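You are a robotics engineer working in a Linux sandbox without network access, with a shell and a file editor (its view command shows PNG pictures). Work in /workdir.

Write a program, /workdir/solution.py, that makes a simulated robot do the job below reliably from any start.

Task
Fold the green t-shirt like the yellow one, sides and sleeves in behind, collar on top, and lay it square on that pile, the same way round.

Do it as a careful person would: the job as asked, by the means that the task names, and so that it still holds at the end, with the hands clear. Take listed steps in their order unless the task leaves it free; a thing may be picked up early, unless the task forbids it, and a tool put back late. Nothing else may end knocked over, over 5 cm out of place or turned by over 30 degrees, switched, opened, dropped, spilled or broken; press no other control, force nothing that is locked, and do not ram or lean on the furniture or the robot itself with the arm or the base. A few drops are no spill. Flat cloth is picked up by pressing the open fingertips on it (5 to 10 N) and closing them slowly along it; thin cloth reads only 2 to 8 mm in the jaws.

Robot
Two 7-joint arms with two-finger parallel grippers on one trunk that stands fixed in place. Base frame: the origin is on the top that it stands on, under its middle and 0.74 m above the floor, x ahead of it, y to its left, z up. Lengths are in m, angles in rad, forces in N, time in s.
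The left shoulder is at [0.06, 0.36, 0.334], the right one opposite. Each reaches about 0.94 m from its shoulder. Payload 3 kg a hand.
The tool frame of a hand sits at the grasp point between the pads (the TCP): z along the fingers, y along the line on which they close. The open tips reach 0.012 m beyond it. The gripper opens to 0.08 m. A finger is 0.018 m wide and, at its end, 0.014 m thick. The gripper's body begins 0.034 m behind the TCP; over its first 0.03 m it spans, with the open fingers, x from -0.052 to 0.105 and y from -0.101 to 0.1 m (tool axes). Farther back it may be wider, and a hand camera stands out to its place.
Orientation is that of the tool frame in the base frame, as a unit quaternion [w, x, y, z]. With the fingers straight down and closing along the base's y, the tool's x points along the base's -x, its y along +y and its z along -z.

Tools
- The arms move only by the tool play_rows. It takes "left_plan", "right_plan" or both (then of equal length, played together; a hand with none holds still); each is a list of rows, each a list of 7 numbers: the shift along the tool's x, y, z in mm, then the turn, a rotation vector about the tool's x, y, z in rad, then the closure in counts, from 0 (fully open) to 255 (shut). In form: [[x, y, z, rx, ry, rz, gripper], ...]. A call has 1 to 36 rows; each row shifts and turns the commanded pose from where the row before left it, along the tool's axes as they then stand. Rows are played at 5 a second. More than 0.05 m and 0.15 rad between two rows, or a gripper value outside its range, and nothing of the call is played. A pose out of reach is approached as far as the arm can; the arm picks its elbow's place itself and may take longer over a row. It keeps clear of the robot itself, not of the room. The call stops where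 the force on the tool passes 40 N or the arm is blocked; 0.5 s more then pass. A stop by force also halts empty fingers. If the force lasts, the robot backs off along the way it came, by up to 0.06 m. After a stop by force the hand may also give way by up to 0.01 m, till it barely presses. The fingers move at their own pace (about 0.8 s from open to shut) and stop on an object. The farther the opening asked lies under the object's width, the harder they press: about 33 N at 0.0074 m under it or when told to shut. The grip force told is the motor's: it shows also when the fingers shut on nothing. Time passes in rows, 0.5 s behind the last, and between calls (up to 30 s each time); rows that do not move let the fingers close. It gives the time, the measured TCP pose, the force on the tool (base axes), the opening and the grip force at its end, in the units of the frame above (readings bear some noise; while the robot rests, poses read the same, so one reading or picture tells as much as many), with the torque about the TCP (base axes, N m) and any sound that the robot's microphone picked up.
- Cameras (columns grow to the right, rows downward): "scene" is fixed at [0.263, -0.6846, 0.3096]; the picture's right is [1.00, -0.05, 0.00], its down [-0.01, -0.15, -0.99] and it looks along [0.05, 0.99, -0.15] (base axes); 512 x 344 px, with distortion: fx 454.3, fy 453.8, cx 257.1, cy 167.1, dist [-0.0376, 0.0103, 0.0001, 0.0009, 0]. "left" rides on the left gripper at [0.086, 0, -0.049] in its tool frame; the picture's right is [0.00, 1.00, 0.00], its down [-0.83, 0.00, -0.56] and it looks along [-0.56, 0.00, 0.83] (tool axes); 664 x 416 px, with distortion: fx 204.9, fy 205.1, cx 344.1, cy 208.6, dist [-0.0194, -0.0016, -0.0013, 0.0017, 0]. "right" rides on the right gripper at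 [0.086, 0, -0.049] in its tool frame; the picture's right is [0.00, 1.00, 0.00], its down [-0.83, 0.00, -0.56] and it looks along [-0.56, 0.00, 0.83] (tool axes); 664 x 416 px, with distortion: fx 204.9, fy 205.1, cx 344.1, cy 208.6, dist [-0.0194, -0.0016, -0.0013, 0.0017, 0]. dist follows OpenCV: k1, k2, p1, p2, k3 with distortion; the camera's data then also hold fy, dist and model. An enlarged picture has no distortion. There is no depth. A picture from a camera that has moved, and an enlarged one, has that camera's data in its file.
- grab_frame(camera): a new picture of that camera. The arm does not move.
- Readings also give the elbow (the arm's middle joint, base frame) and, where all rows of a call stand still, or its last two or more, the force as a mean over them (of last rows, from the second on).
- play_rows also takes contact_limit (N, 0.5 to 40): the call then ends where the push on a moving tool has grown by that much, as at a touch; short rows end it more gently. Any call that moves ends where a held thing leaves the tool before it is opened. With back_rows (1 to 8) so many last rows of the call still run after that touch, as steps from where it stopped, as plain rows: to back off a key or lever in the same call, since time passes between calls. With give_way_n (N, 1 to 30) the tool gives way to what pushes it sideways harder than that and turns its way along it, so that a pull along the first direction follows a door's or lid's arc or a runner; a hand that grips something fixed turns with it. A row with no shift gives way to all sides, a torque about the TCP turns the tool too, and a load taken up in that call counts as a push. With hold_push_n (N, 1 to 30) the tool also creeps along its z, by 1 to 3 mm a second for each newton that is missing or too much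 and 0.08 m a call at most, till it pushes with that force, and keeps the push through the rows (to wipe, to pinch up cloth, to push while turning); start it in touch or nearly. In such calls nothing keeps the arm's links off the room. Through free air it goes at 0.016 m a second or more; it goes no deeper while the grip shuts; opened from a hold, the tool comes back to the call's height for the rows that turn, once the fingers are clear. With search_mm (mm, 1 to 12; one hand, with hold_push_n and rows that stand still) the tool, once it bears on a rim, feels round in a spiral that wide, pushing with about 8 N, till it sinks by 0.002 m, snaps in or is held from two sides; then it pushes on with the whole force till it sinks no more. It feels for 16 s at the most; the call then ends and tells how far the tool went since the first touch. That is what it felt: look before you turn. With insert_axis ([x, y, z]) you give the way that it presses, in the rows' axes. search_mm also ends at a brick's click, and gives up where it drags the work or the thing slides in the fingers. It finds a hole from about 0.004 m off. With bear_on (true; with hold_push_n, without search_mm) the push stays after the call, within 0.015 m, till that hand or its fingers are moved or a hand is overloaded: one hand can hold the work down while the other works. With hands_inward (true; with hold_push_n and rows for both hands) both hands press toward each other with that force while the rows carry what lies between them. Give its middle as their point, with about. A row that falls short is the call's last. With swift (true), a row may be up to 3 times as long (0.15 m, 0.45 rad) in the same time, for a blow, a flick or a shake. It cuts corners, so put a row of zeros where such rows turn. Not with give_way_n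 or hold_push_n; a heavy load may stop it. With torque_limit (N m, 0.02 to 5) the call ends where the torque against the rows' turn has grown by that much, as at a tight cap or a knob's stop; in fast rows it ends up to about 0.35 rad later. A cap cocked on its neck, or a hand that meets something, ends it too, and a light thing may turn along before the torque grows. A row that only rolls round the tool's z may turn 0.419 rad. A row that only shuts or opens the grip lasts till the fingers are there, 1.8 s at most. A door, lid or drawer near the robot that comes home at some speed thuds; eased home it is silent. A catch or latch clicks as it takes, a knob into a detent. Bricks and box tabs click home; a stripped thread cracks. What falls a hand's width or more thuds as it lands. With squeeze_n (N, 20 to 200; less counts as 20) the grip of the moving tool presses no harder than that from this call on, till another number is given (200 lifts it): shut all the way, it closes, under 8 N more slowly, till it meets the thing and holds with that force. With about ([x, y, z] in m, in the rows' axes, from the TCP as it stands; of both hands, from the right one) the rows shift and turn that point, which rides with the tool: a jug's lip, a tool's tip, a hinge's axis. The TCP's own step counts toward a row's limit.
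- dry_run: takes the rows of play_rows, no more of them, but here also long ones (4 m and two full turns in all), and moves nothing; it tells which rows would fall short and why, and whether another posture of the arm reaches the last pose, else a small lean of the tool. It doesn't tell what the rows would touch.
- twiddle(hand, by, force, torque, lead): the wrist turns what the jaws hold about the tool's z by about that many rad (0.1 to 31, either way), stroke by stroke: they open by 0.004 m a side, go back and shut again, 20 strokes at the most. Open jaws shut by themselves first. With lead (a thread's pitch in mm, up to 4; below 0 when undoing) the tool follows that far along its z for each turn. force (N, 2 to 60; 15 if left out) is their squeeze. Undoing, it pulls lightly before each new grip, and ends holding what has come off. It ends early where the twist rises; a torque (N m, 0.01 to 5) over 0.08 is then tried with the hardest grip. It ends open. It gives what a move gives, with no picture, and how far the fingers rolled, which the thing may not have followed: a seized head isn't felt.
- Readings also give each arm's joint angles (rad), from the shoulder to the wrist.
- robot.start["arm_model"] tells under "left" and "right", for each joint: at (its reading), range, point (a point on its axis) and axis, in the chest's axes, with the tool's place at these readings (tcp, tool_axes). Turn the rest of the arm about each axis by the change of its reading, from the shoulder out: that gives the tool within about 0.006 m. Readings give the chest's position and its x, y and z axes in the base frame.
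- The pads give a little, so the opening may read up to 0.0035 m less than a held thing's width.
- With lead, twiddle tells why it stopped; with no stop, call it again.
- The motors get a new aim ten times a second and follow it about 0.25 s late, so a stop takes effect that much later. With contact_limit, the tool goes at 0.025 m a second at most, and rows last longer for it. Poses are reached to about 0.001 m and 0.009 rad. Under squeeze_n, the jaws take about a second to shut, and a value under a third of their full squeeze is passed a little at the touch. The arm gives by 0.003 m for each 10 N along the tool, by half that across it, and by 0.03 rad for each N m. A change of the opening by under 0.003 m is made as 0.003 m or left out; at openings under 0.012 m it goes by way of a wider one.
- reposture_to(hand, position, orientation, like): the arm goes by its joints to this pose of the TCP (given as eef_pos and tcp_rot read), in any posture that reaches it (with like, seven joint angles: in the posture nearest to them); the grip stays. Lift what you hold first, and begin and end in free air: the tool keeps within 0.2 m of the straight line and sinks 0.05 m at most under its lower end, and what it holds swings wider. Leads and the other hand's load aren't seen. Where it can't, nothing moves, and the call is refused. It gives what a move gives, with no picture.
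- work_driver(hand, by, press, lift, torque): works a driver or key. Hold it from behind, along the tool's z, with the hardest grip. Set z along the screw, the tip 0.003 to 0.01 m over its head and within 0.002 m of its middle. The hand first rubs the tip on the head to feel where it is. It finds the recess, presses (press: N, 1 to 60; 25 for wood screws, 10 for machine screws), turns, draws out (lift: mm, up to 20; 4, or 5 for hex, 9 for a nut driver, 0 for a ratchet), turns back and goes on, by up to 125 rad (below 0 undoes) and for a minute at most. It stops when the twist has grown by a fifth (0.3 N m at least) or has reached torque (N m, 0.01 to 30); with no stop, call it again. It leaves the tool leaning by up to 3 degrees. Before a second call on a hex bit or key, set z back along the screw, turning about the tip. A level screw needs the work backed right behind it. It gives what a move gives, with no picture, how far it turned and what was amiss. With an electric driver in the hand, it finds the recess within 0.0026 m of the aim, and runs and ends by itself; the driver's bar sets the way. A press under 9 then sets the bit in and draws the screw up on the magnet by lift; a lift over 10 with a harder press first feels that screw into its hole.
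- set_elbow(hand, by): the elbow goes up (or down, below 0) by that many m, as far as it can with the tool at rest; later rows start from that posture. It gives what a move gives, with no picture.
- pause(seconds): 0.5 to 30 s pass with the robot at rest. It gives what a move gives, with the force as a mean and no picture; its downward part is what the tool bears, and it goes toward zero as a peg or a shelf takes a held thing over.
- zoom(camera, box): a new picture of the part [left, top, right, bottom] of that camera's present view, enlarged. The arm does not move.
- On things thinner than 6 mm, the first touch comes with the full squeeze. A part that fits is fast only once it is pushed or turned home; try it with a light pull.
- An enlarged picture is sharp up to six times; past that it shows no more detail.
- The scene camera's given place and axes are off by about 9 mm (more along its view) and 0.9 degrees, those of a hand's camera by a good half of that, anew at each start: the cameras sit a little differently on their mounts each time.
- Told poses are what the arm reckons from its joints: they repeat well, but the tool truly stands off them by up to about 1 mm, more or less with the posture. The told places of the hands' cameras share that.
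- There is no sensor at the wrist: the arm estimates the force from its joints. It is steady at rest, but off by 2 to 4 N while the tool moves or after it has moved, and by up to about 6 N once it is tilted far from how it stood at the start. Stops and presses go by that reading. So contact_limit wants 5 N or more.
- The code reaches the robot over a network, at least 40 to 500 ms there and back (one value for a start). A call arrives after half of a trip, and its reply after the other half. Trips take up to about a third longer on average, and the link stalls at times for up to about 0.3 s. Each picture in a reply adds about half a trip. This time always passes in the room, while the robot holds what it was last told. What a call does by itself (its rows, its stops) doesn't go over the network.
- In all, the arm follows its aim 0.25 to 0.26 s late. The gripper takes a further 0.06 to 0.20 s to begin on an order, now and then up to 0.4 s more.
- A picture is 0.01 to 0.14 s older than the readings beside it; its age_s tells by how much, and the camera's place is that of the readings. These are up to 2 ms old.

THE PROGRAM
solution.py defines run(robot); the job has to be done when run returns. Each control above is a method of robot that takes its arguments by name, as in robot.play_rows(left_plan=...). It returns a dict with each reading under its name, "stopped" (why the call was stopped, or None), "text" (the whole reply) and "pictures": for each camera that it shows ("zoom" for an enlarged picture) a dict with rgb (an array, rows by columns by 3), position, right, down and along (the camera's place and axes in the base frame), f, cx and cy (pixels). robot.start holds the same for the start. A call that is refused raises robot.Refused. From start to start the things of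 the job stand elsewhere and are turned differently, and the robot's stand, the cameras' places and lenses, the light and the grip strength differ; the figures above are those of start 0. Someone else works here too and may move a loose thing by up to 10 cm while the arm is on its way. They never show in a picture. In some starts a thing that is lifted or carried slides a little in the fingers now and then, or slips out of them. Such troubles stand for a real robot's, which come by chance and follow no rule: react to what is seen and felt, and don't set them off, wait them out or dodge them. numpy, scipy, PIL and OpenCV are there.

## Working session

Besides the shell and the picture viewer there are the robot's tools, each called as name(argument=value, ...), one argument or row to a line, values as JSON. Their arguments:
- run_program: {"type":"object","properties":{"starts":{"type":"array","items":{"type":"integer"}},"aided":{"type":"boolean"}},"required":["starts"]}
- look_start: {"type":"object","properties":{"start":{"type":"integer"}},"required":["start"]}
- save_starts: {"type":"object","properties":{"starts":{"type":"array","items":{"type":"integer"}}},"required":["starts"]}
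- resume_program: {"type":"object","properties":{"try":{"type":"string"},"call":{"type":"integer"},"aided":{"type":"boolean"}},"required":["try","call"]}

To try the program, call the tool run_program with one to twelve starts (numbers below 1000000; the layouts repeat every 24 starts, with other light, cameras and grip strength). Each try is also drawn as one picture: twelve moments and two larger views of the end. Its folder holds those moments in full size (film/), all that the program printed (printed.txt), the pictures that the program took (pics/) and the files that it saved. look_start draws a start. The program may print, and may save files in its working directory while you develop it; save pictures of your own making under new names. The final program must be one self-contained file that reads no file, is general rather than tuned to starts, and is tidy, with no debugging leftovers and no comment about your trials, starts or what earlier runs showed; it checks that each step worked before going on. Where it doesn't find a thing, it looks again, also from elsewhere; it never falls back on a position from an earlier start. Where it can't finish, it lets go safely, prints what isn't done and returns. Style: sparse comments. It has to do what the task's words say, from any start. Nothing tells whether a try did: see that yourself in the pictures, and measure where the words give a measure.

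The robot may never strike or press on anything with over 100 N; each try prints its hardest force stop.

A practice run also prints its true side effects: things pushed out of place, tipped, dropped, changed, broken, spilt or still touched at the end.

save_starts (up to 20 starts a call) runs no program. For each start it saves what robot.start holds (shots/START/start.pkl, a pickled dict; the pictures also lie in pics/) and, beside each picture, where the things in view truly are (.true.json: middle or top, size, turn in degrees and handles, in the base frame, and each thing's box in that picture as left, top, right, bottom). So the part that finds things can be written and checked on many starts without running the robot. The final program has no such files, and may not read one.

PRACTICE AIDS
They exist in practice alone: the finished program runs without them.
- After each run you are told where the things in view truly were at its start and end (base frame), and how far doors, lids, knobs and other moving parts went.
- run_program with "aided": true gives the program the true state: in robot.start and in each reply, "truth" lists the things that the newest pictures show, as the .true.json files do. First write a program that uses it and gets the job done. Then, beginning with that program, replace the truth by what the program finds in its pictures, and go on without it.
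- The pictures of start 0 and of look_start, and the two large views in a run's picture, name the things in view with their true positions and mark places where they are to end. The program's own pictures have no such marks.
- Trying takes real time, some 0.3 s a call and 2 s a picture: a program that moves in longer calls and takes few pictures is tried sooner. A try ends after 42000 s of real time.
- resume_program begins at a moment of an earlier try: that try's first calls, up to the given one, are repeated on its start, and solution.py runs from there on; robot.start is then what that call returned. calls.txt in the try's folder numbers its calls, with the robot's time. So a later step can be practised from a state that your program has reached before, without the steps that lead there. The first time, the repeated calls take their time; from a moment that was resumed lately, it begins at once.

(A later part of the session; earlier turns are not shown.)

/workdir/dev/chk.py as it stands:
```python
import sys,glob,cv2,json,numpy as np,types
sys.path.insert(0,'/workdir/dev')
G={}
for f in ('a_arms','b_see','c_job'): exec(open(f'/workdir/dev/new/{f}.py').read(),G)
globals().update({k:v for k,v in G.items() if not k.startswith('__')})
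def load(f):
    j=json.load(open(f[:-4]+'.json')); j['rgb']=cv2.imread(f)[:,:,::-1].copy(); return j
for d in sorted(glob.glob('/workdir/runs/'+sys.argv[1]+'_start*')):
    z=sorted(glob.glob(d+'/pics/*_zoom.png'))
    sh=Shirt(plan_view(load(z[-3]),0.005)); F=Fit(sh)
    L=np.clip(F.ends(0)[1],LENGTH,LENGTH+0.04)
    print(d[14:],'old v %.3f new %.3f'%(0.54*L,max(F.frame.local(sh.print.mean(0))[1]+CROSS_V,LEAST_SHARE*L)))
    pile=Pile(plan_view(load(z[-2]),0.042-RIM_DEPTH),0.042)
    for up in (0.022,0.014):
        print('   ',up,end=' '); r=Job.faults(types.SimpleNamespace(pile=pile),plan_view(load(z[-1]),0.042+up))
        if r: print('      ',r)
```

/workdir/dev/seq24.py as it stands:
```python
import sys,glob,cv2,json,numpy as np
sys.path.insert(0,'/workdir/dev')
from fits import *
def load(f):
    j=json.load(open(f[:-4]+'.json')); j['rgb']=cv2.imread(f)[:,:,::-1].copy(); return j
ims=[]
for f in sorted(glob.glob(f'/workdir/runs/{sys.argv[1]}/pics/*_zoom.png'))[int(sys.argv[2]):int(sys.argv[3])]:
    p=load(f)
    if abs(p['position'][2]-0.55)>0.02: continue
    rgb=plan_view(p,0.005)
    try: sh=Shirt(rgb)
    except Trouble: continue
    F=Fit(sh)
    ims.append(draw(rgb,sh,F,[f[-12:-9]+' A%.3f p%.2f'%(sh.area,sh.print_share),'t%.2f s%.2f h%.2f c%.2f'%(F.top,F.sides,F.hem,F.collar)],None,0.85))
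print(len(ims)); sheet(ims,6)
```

```bash
cd /workdir; md5sum solution.py; cd dev; python3 chk.py 025 2>&1 | grep -v "^    0.022" | cut -c1-200; cd ..; python3 dev/end.py $(cd runs; ls -d 025_start* | grep -v 111)
```

```text
88f08009a8c96908c1b56817ab25df44  solution.py
025_start102 old v 0.230 new 0.222
    0.014 edges [ 0.007 -0.002  0.002  0.005] flares [0.006 0.002] size [ 0.002 -0.004] collar 0.011 0.82 0 bulges [0.006 0.002 0.007] angle 0.018
025_start104 old v 0.231 new 0.226
    0.014 edges [0.002 0.006 0.006 0.01 ] flares [0.004 0.005] size [0.001 0.009] collar 0.009 0.91 0 bulges [0.007 0.002 0.004] angle 0.020
025_start106 old v 0.231 new 0.224
    0.014 edges [-0.005  0.004  0.016  0.004] flares [0.002 0.007] size [0.004 0.001] collar 0.011 0.85 0 bulges [0.006 0.002 0.007] angle -0.040
025_start108 old v 0.235 new 0.230
    0.014 edges [0.003 0.005 0.006 0.007] flares [0.007 0.003] size [0.002 0.005] collar 0.012 0.85 0 bulges [0.005 0.001 0.005] angle -0.019
025_start109 old v 0.233 new 0.224
    0.014 edges [-0.003  0.002  0.013  0.009] flares [0.003 0.006] size [0.003 0.004] collar 0.012 0.83 0 bulges [0.005 0.002 0.004] angle -0.064
025_start111 old v 0.224 new 0.229
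Traceback (most recent call last):
  File "/workdir/dev/chk.py", line 13, in <module>
    pile=Pile(plan_view(load(z[-2]),0.042-RIM_DEPTH),0.042)
  File "<string>", line 156, in __init__
Trouble: the yellow shirt is not in view
025_start102 cam dif 0.0032 yellow [214. 177.] green [223. 186.] beyond lo [0. 8.] hi [9. 2.] fill 0.86 ang -1.0
025_start104 cam dif 0.0019 yellow [215. 178.] green [233. 190.] beyond lo [6. 3.] hi [12.  8.] fill 0.86 ang -4.4
025_start106 cam dif 0.0020 yellow [216. 178.] green [226. 191.] beyond lo [ 3. -5.] hi [ 6. 18.] fill 0.87 ang 1.8
025_start108 cam dif 0.0033 yellow [218. 181.] green [232. 187.] beyond lo [5. 3.] hi [8. 4.] fill 0.87 ang -0.7
025_start109 cam dif 0.0023 yellow [216. 179.] green [226. 189.] beyond lo [ 1. -4.] hi [ 9. 13.] fill 0.88 ang 0.9
025_start113 cam dif 0.0032 yellow [213. 176.] green [221. 184.] beyond lo [-0. -2.] hi [ 8. 10.] fill 0.88 ang -1.3
025_start116 cam dif 0.0027 yellow [218. 180.] green [225. 185.] beyond lo [-0.  5.] hi [7. 0.] fill 0.88 ang -1.2
025_start118 cam dif 0.0042 yellow [220. 182.] green [231. 202.] beyond lo [1. 5.] hi [11. 14.] fill 0.86 ang 0.0
025_start119 cam dif 0.0039 yellow [218. 180.] green [238. 190.] beyond lo [7. 7.] hi [13.  3.] fill 0.81 ang -4.9
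025_start97 cam dif 0.0027 yellow [218. 181.] green [234. 193.] beyond lo [ 4. -6.] hi [12. 18.] fill 0.87 ang 2.2
025_start99 cam dif 0.0022 yellow [224. 183.] green [243. 197.] beyond lo [ 3. 11.] hi [16.  2.] fill 0.85 ang -3.9
```

View /workdir/tmp/a.png

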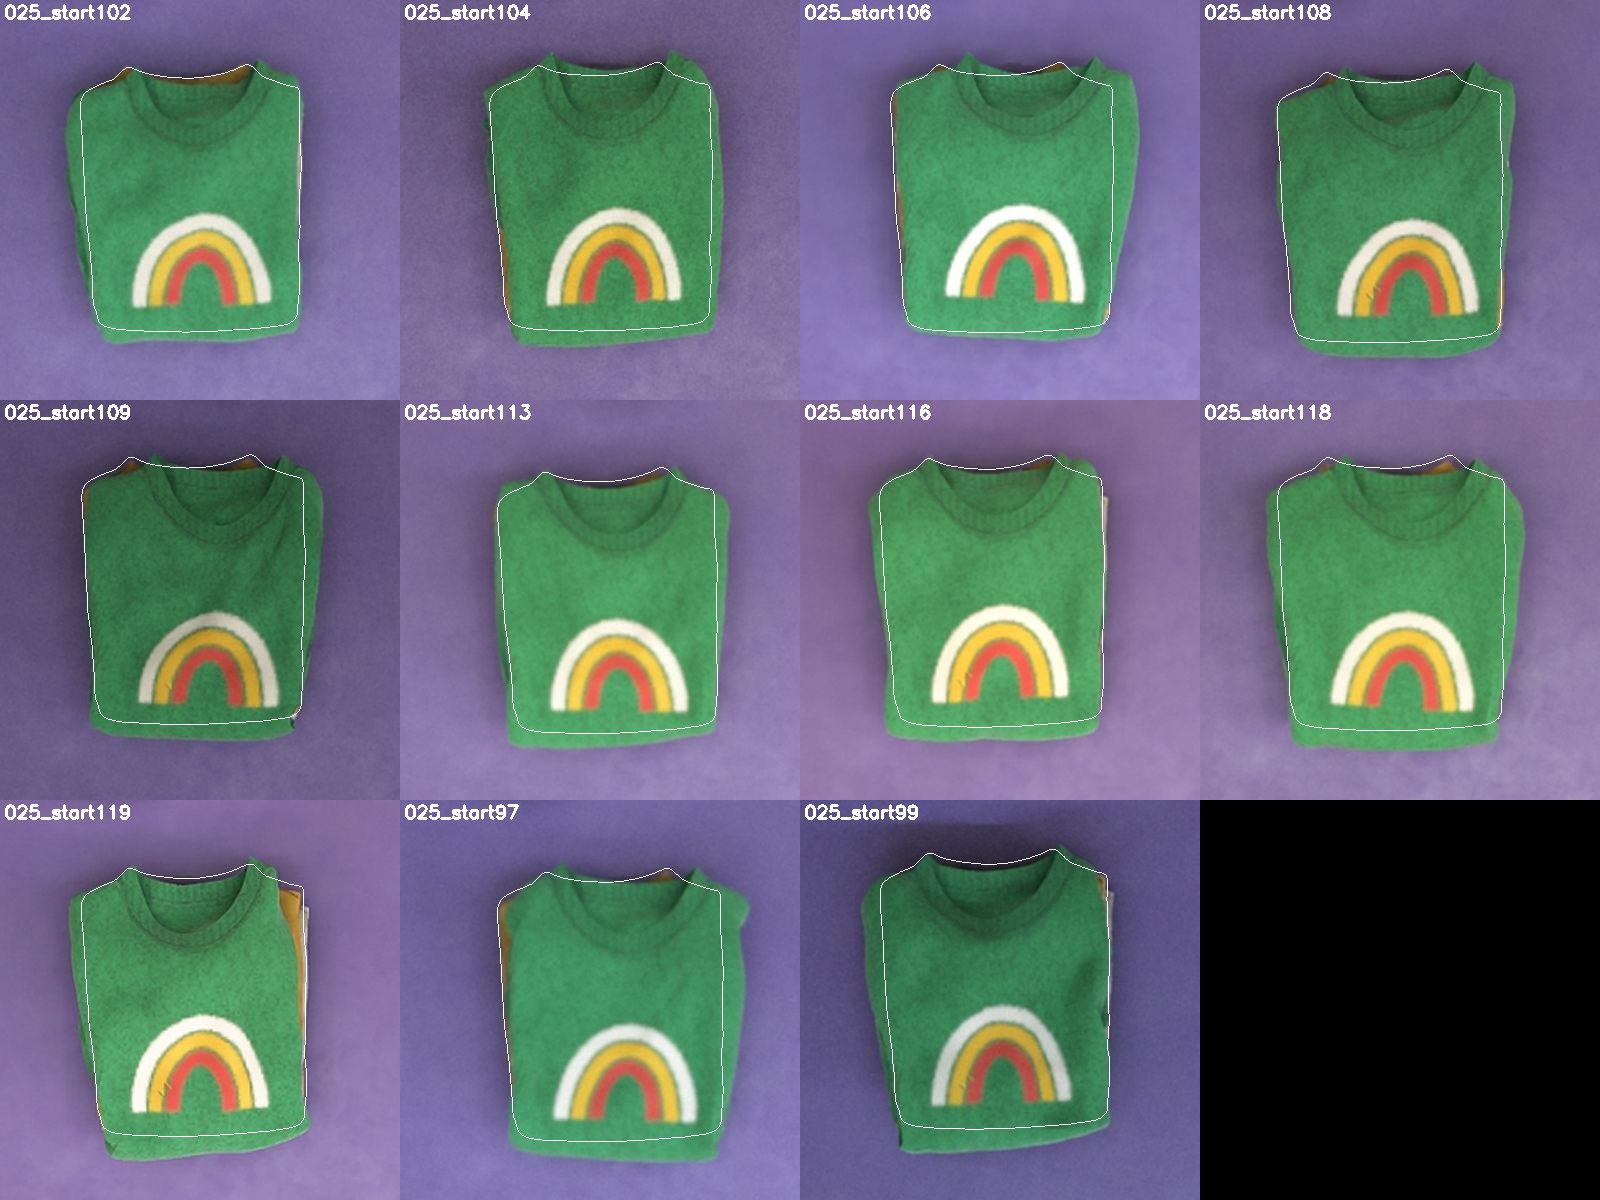

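```bash
cd /workdir/dev; sed -i "s/^    z=sorted(glob.glob(d+'\/pics\/\*_zoom.png'))/    if 'not done' in open(d+'\/printed.txt').read(): continue\n&/" chk.py; python3 chk.py 025 2>&1 | grep -v "^    0.022" | cut -c1-200; python3 seq24.py 025_start111 0 100; grep -n -i "stop\|force" ../runs/025_start99/calls.txt | head -30; grep -n -i "stop\|force" ../runs/025_start102/calls.txt | head; head -5 ../runs/025_start99/calls.txt
```

```text
025_start102 old v 0.230 new 0.222
    0.014 edges [ 0.007 -0.002  0.002  0.005] flares [0.006 0.002] size [ 0.002 -0.004] collar 0.011 0.82 0 bulges [0.006 0.002 0.007] angle 0.018
025_start104 old v 0.231 new 0.226
    0.014 edges [0.002 0.006 0.006 0.01 ] flares [0.004 0.005] size [0.001 0.009] collar 0.009 0.91 0 bulges [0.007 0.002 0.004] angle 0.020
025_start106 old v 0.231 new 0.224
    0.014 edges [-0.005  0.004  0.016  0.004] flares [0.002 0.007] size [0.004 0.001] collar 0.011 0.85 0 bulges [0.006 0.002 0.007] angle -0.040
025_start108 old v 0.235 new 0.230
    0.014 edges [0.003 0.005 0.006 0.007] flares [0.007 0.003] size [0.002 0.005] collar 0.012 0.85 0 bulges [0.005 0.001 0.005] angle -0.019
025_start109 old v 0.233 new 0.224
    0.014 edges [-0.003  0.002  0.013  0.009] flares [0.003 0.006] size [0.003 0.004] collar 0.012 0.83 0 bulges [0.005 0.002 0.004] angle -0.064
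025_start113 old v 0.228 new 0.220
    0.014 edges [0.001 0.001 0.01  0.006] flares [0.004 0.002] size [0.004 0.   ] collar 0.002 0.86 0 bulges [0.003 0.002 0.005] angle -0.024
025_start116 old v 0.232 new 0.224
    0.014 edges [ 0.005  0.002 -0.001  0.006] flares [0.001 0.005] size [-0.003  0.001] collar 0.009 0.80 0 bulges [0.007 0.002 0.004] angle -0.002
025_start118 old v 0.240 new 0.230
    0.014 edges [0.006 0.001 0.014 0.01 ] flares [0.004 0.006] size [0.013 0.004] collar 0.012 0.86 0 bulges [0.006 0.002 0.009] angle -0.000
025_start119 old v 0.231 new 0.224
    0.014 edges [ 0.007  0.006 -0.003  0.011] flares [0.006 0.009] size [-0.003  0.01 ] collar 0.004 0.81 0 bulges [0.004 0.004 0.006] angle 0.096
025_start97 old v 0.235 new 0.228
    0.014 edges [-0.005  0.007  0.018  0.011] flares [0.002 0.007] size [0.005 0.011] collar 0.004 0.85 0 bulges [0.007 0.002 0.005] angle -0.088
025_start99 old v 0.241 new 0.229
    0.014 edges [0.01  0.002 0.    0.012] flares [0.006 0.008] size [0.004 0.007] collar 0.007 0.84 0 bulges [0.004 0.003 0.007] angle 0.083
36
1 2.7 s play_rows
2 3.4 s grab_frame
3 6.7 s play_rows
4 7.3 s zoom
5 10.1 s play_rows
```

View /workdir/tmp/a.png

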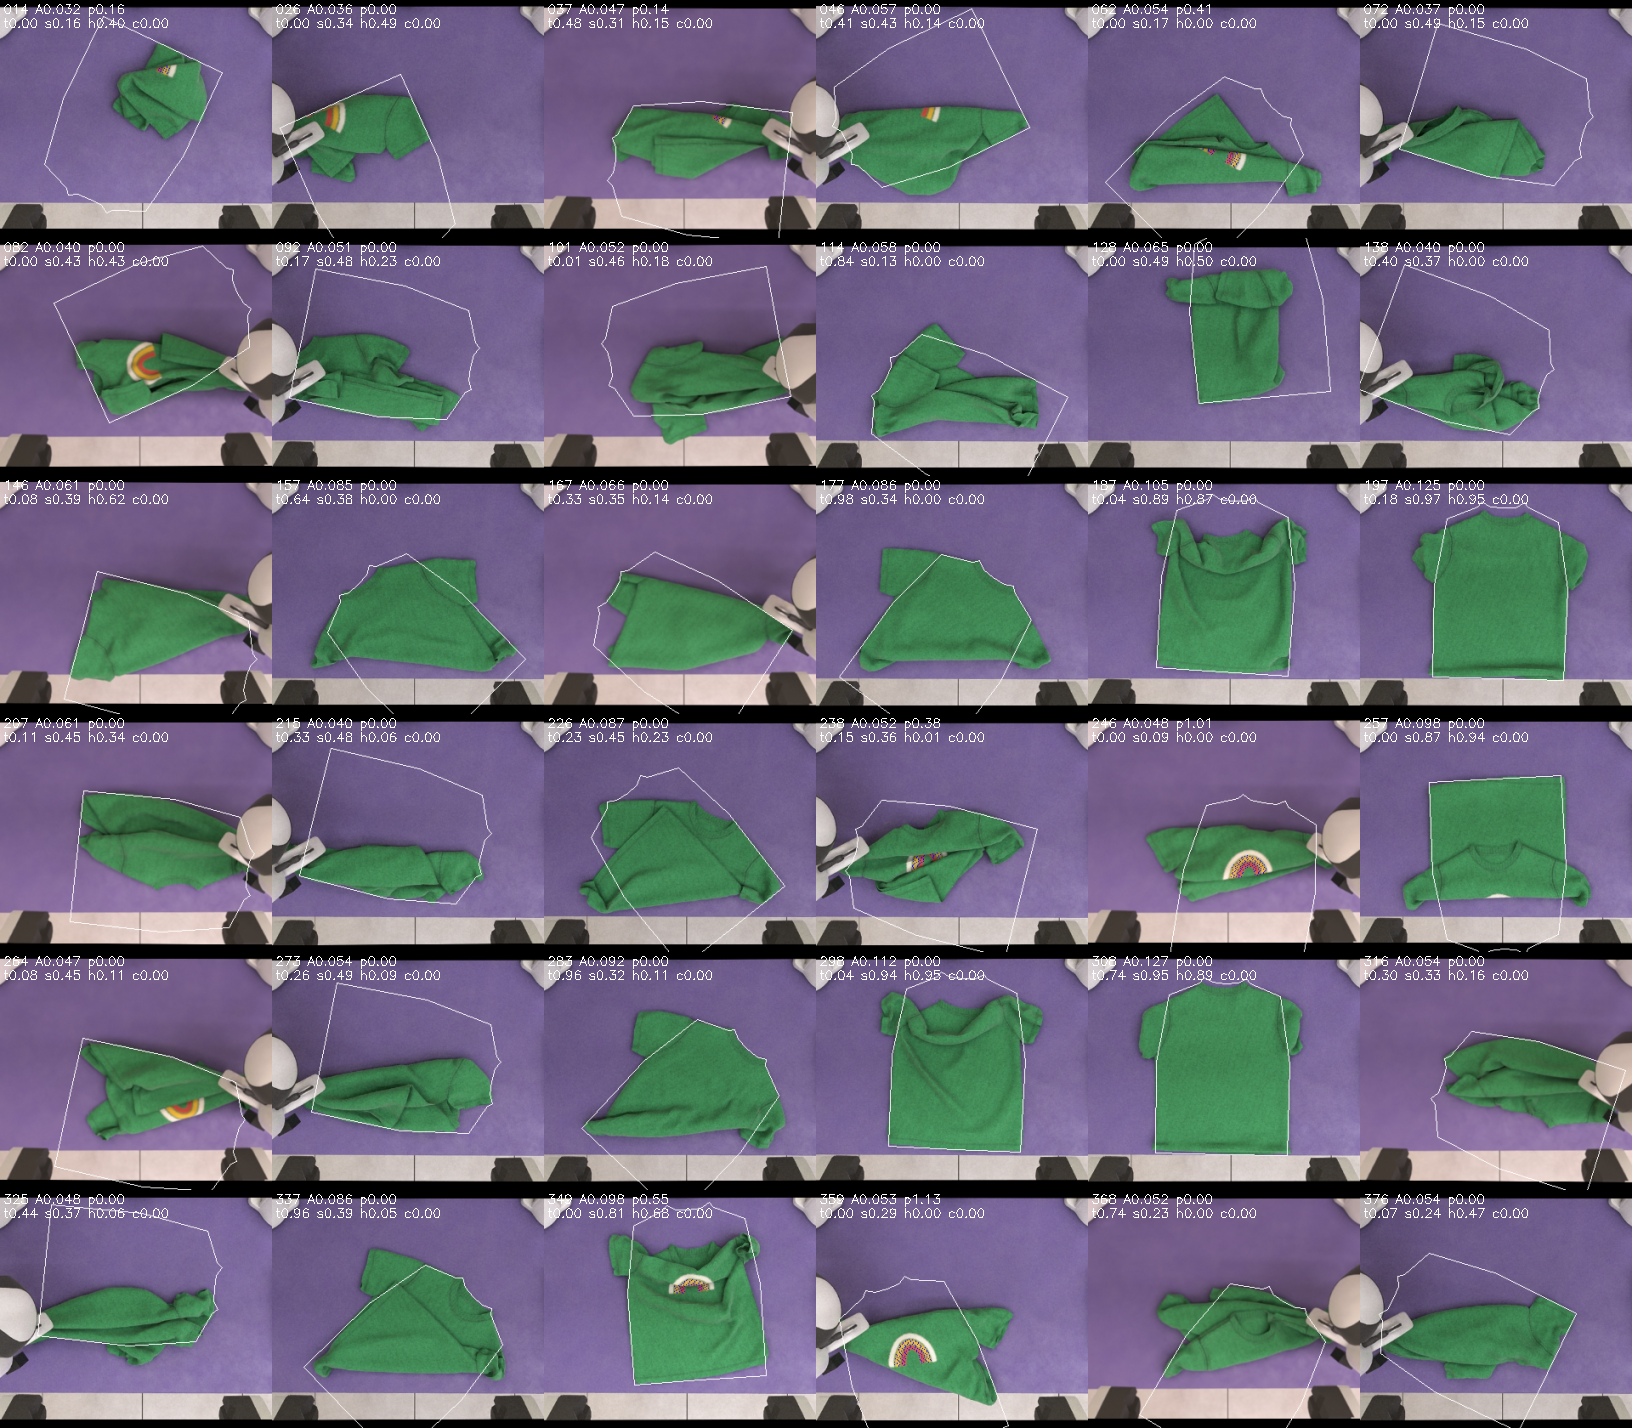

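```bash
cd /workdir; cmp solution.py runs/025_start119/solution.py && echo same_as_tested; grep -nE "open\(|pickle|truth|import " solution.py; grep -n "print(" solution.py; python3 - <<'EOF'
import cv2,numpy as np
a=[cv2.imread(f'/workdir/runs/025_start{s}/film.png') for s in (99,102)]
cv2.imwrite('/workdir/tmp/b.png',cv2.resize(np.hstack(a),None,fx=0.78,fy=0.78,interpolation=cv2.INTER_AREA))
EOF
cd dev; python3 seq24.py 025_start102 0 100; cp ../tmp/a.png ../tmp/c.png; python3 seq24.py 025_start99 0 100; python3 -c "
import cv2,numpy as np
cv2.imwrite('/workdir/tmp/a.png',np.vstack([cv2.imread('/workdir/tmp/a.png'),cv2.imread('/workdir/tmp/c.png')]))"
```

```text
same_as_tested
2:import contextlib
3:import itertools
4:from collections import namedtuple
6:import cv2
7:import numpy as np
8:from scipy import ndimage
9:from scipy.spatial.transform import Rotation as Rot
1115:    def hang_open(self, grips, height, z, widest):
1133:        bar = self.hang_open(grips, 0.028, 0.42, 0.22)
1147:        bar = self.hang_open(grips, 0.022, 0.44, 0.15)
1073:        print("drawing the shirt out by its tips")
1134:        print("hanging the shirt by its top")
1148:        print("hanging the shirt by its hem")
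1201:        print("folding the first side behind")
1218:        print("folding the second side behind")
1239:        print("folding the shirt across and onto the pile")
1309:        print("taking the shirt off the pile")
1376:            print("setback:", trouble)
1382:    print("not done: " + "; ".join(job.undone) if job.undone else "done: the shirt lies folded on the pile")
16
11
```

View /workdir/tmp/b.png

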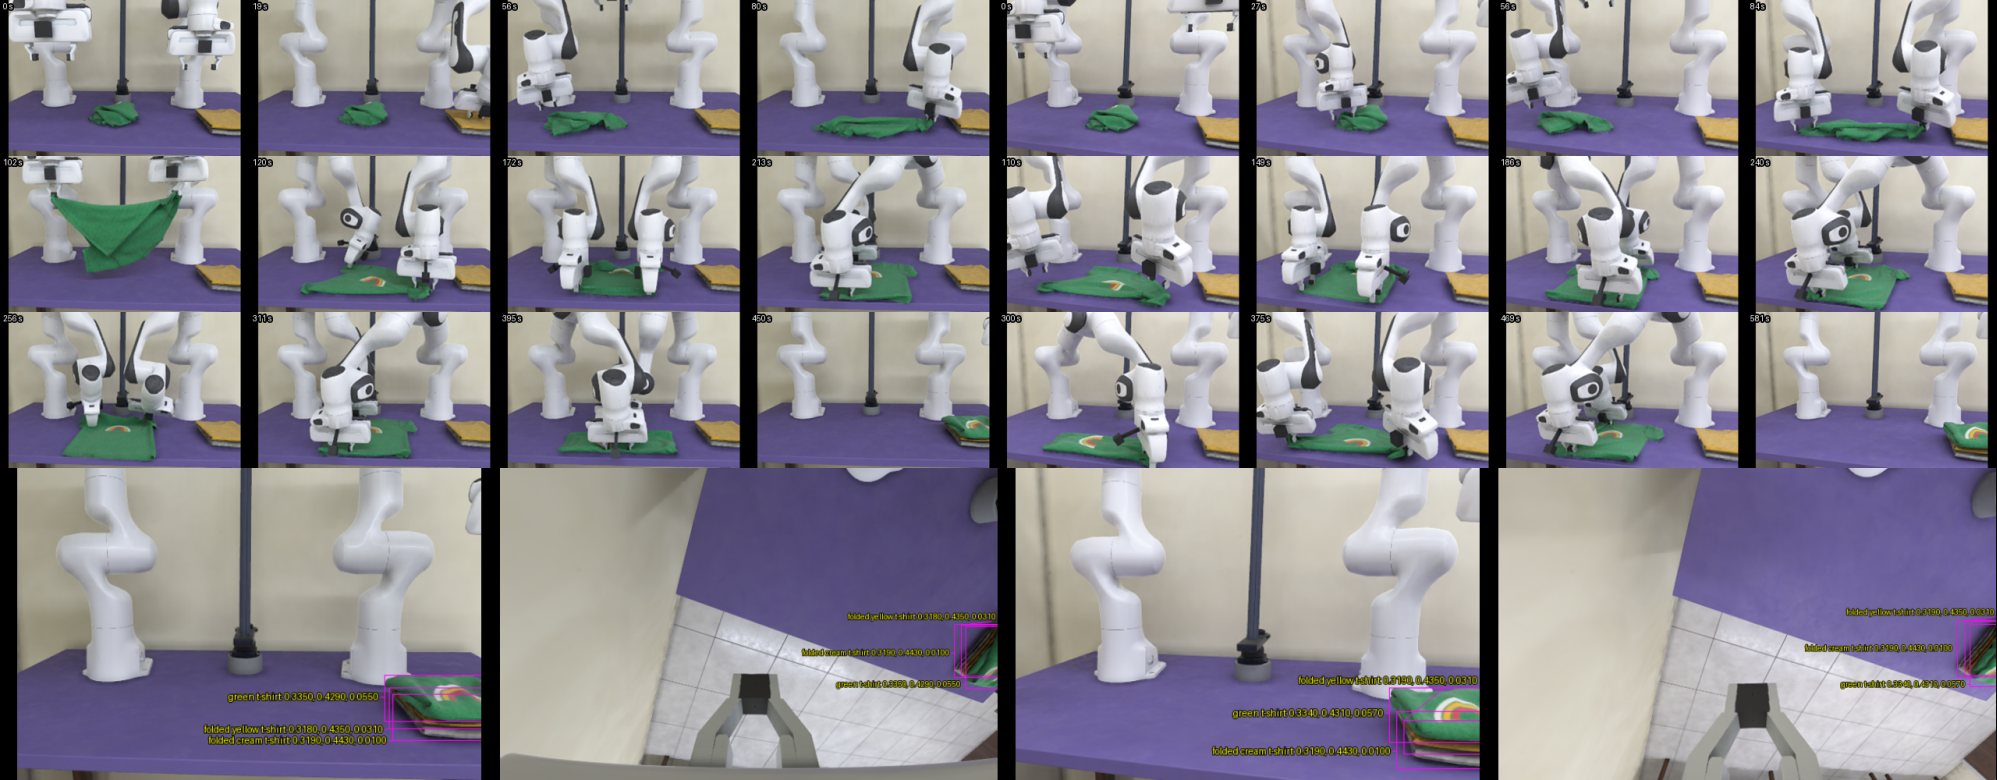

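View /workdir/tmp/a.png

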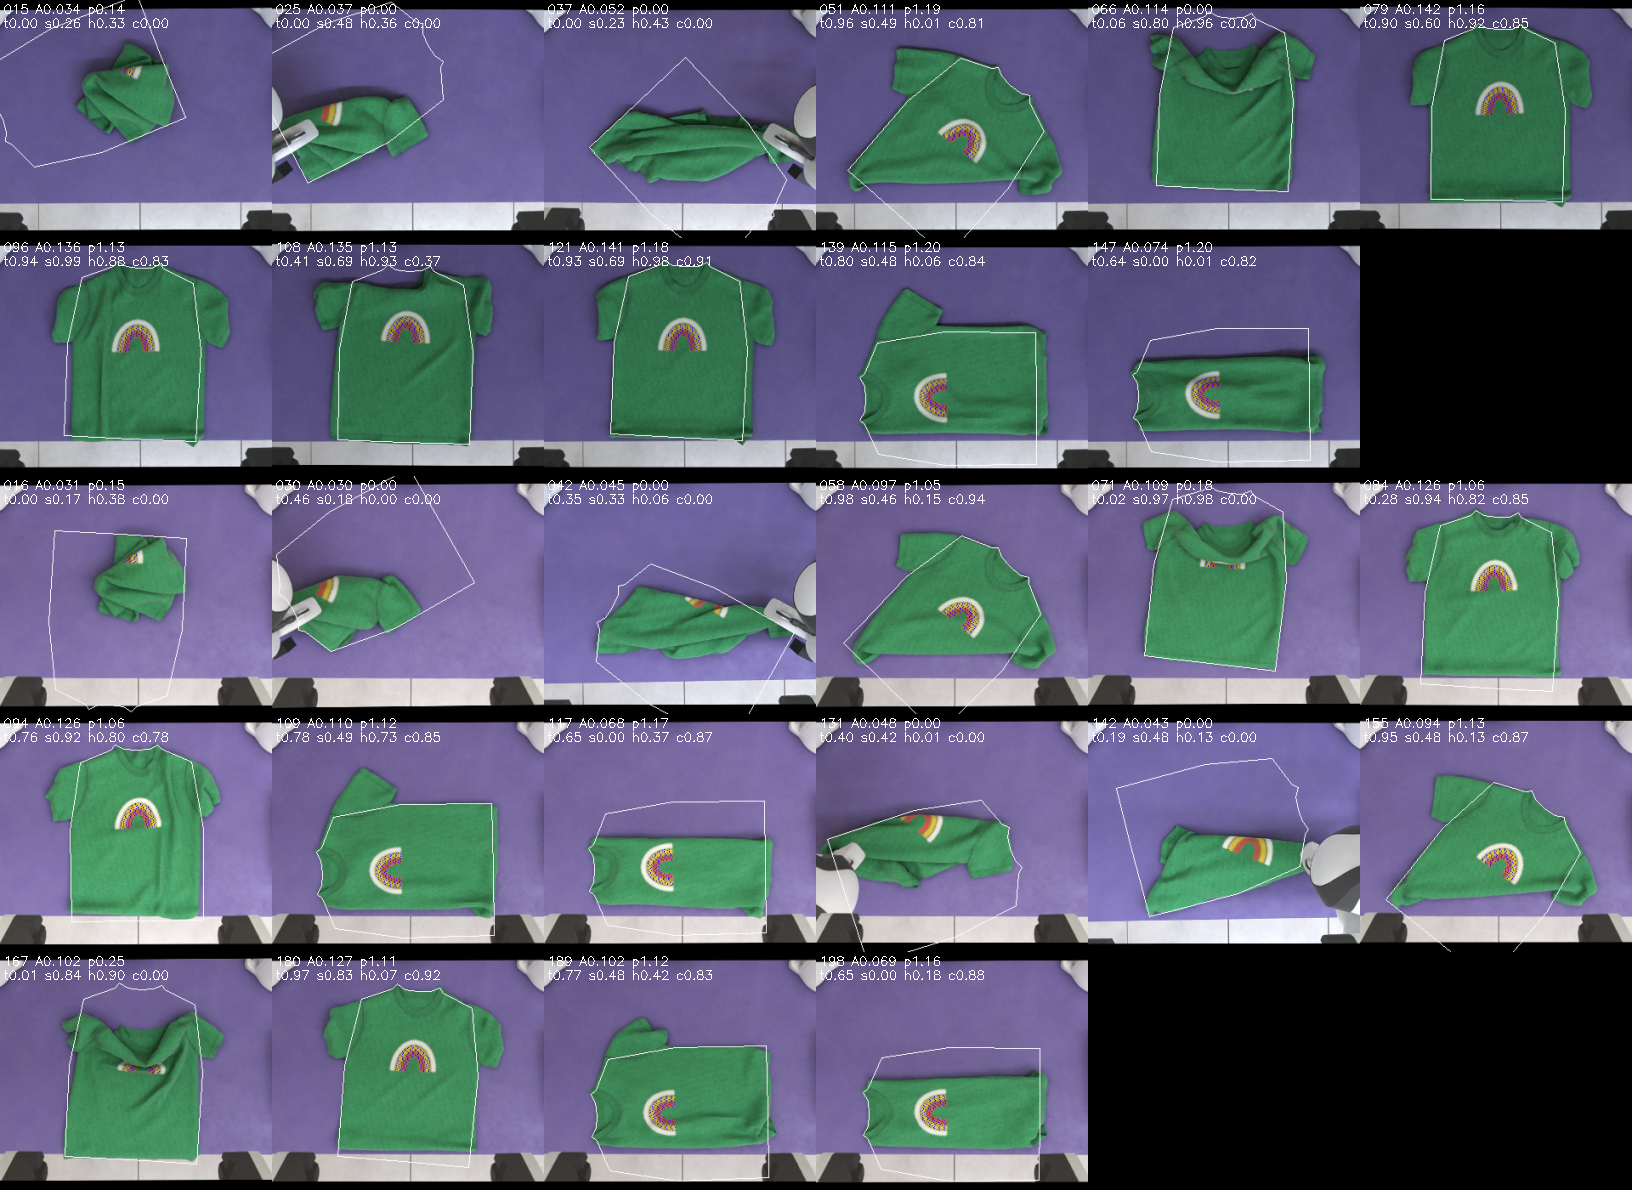

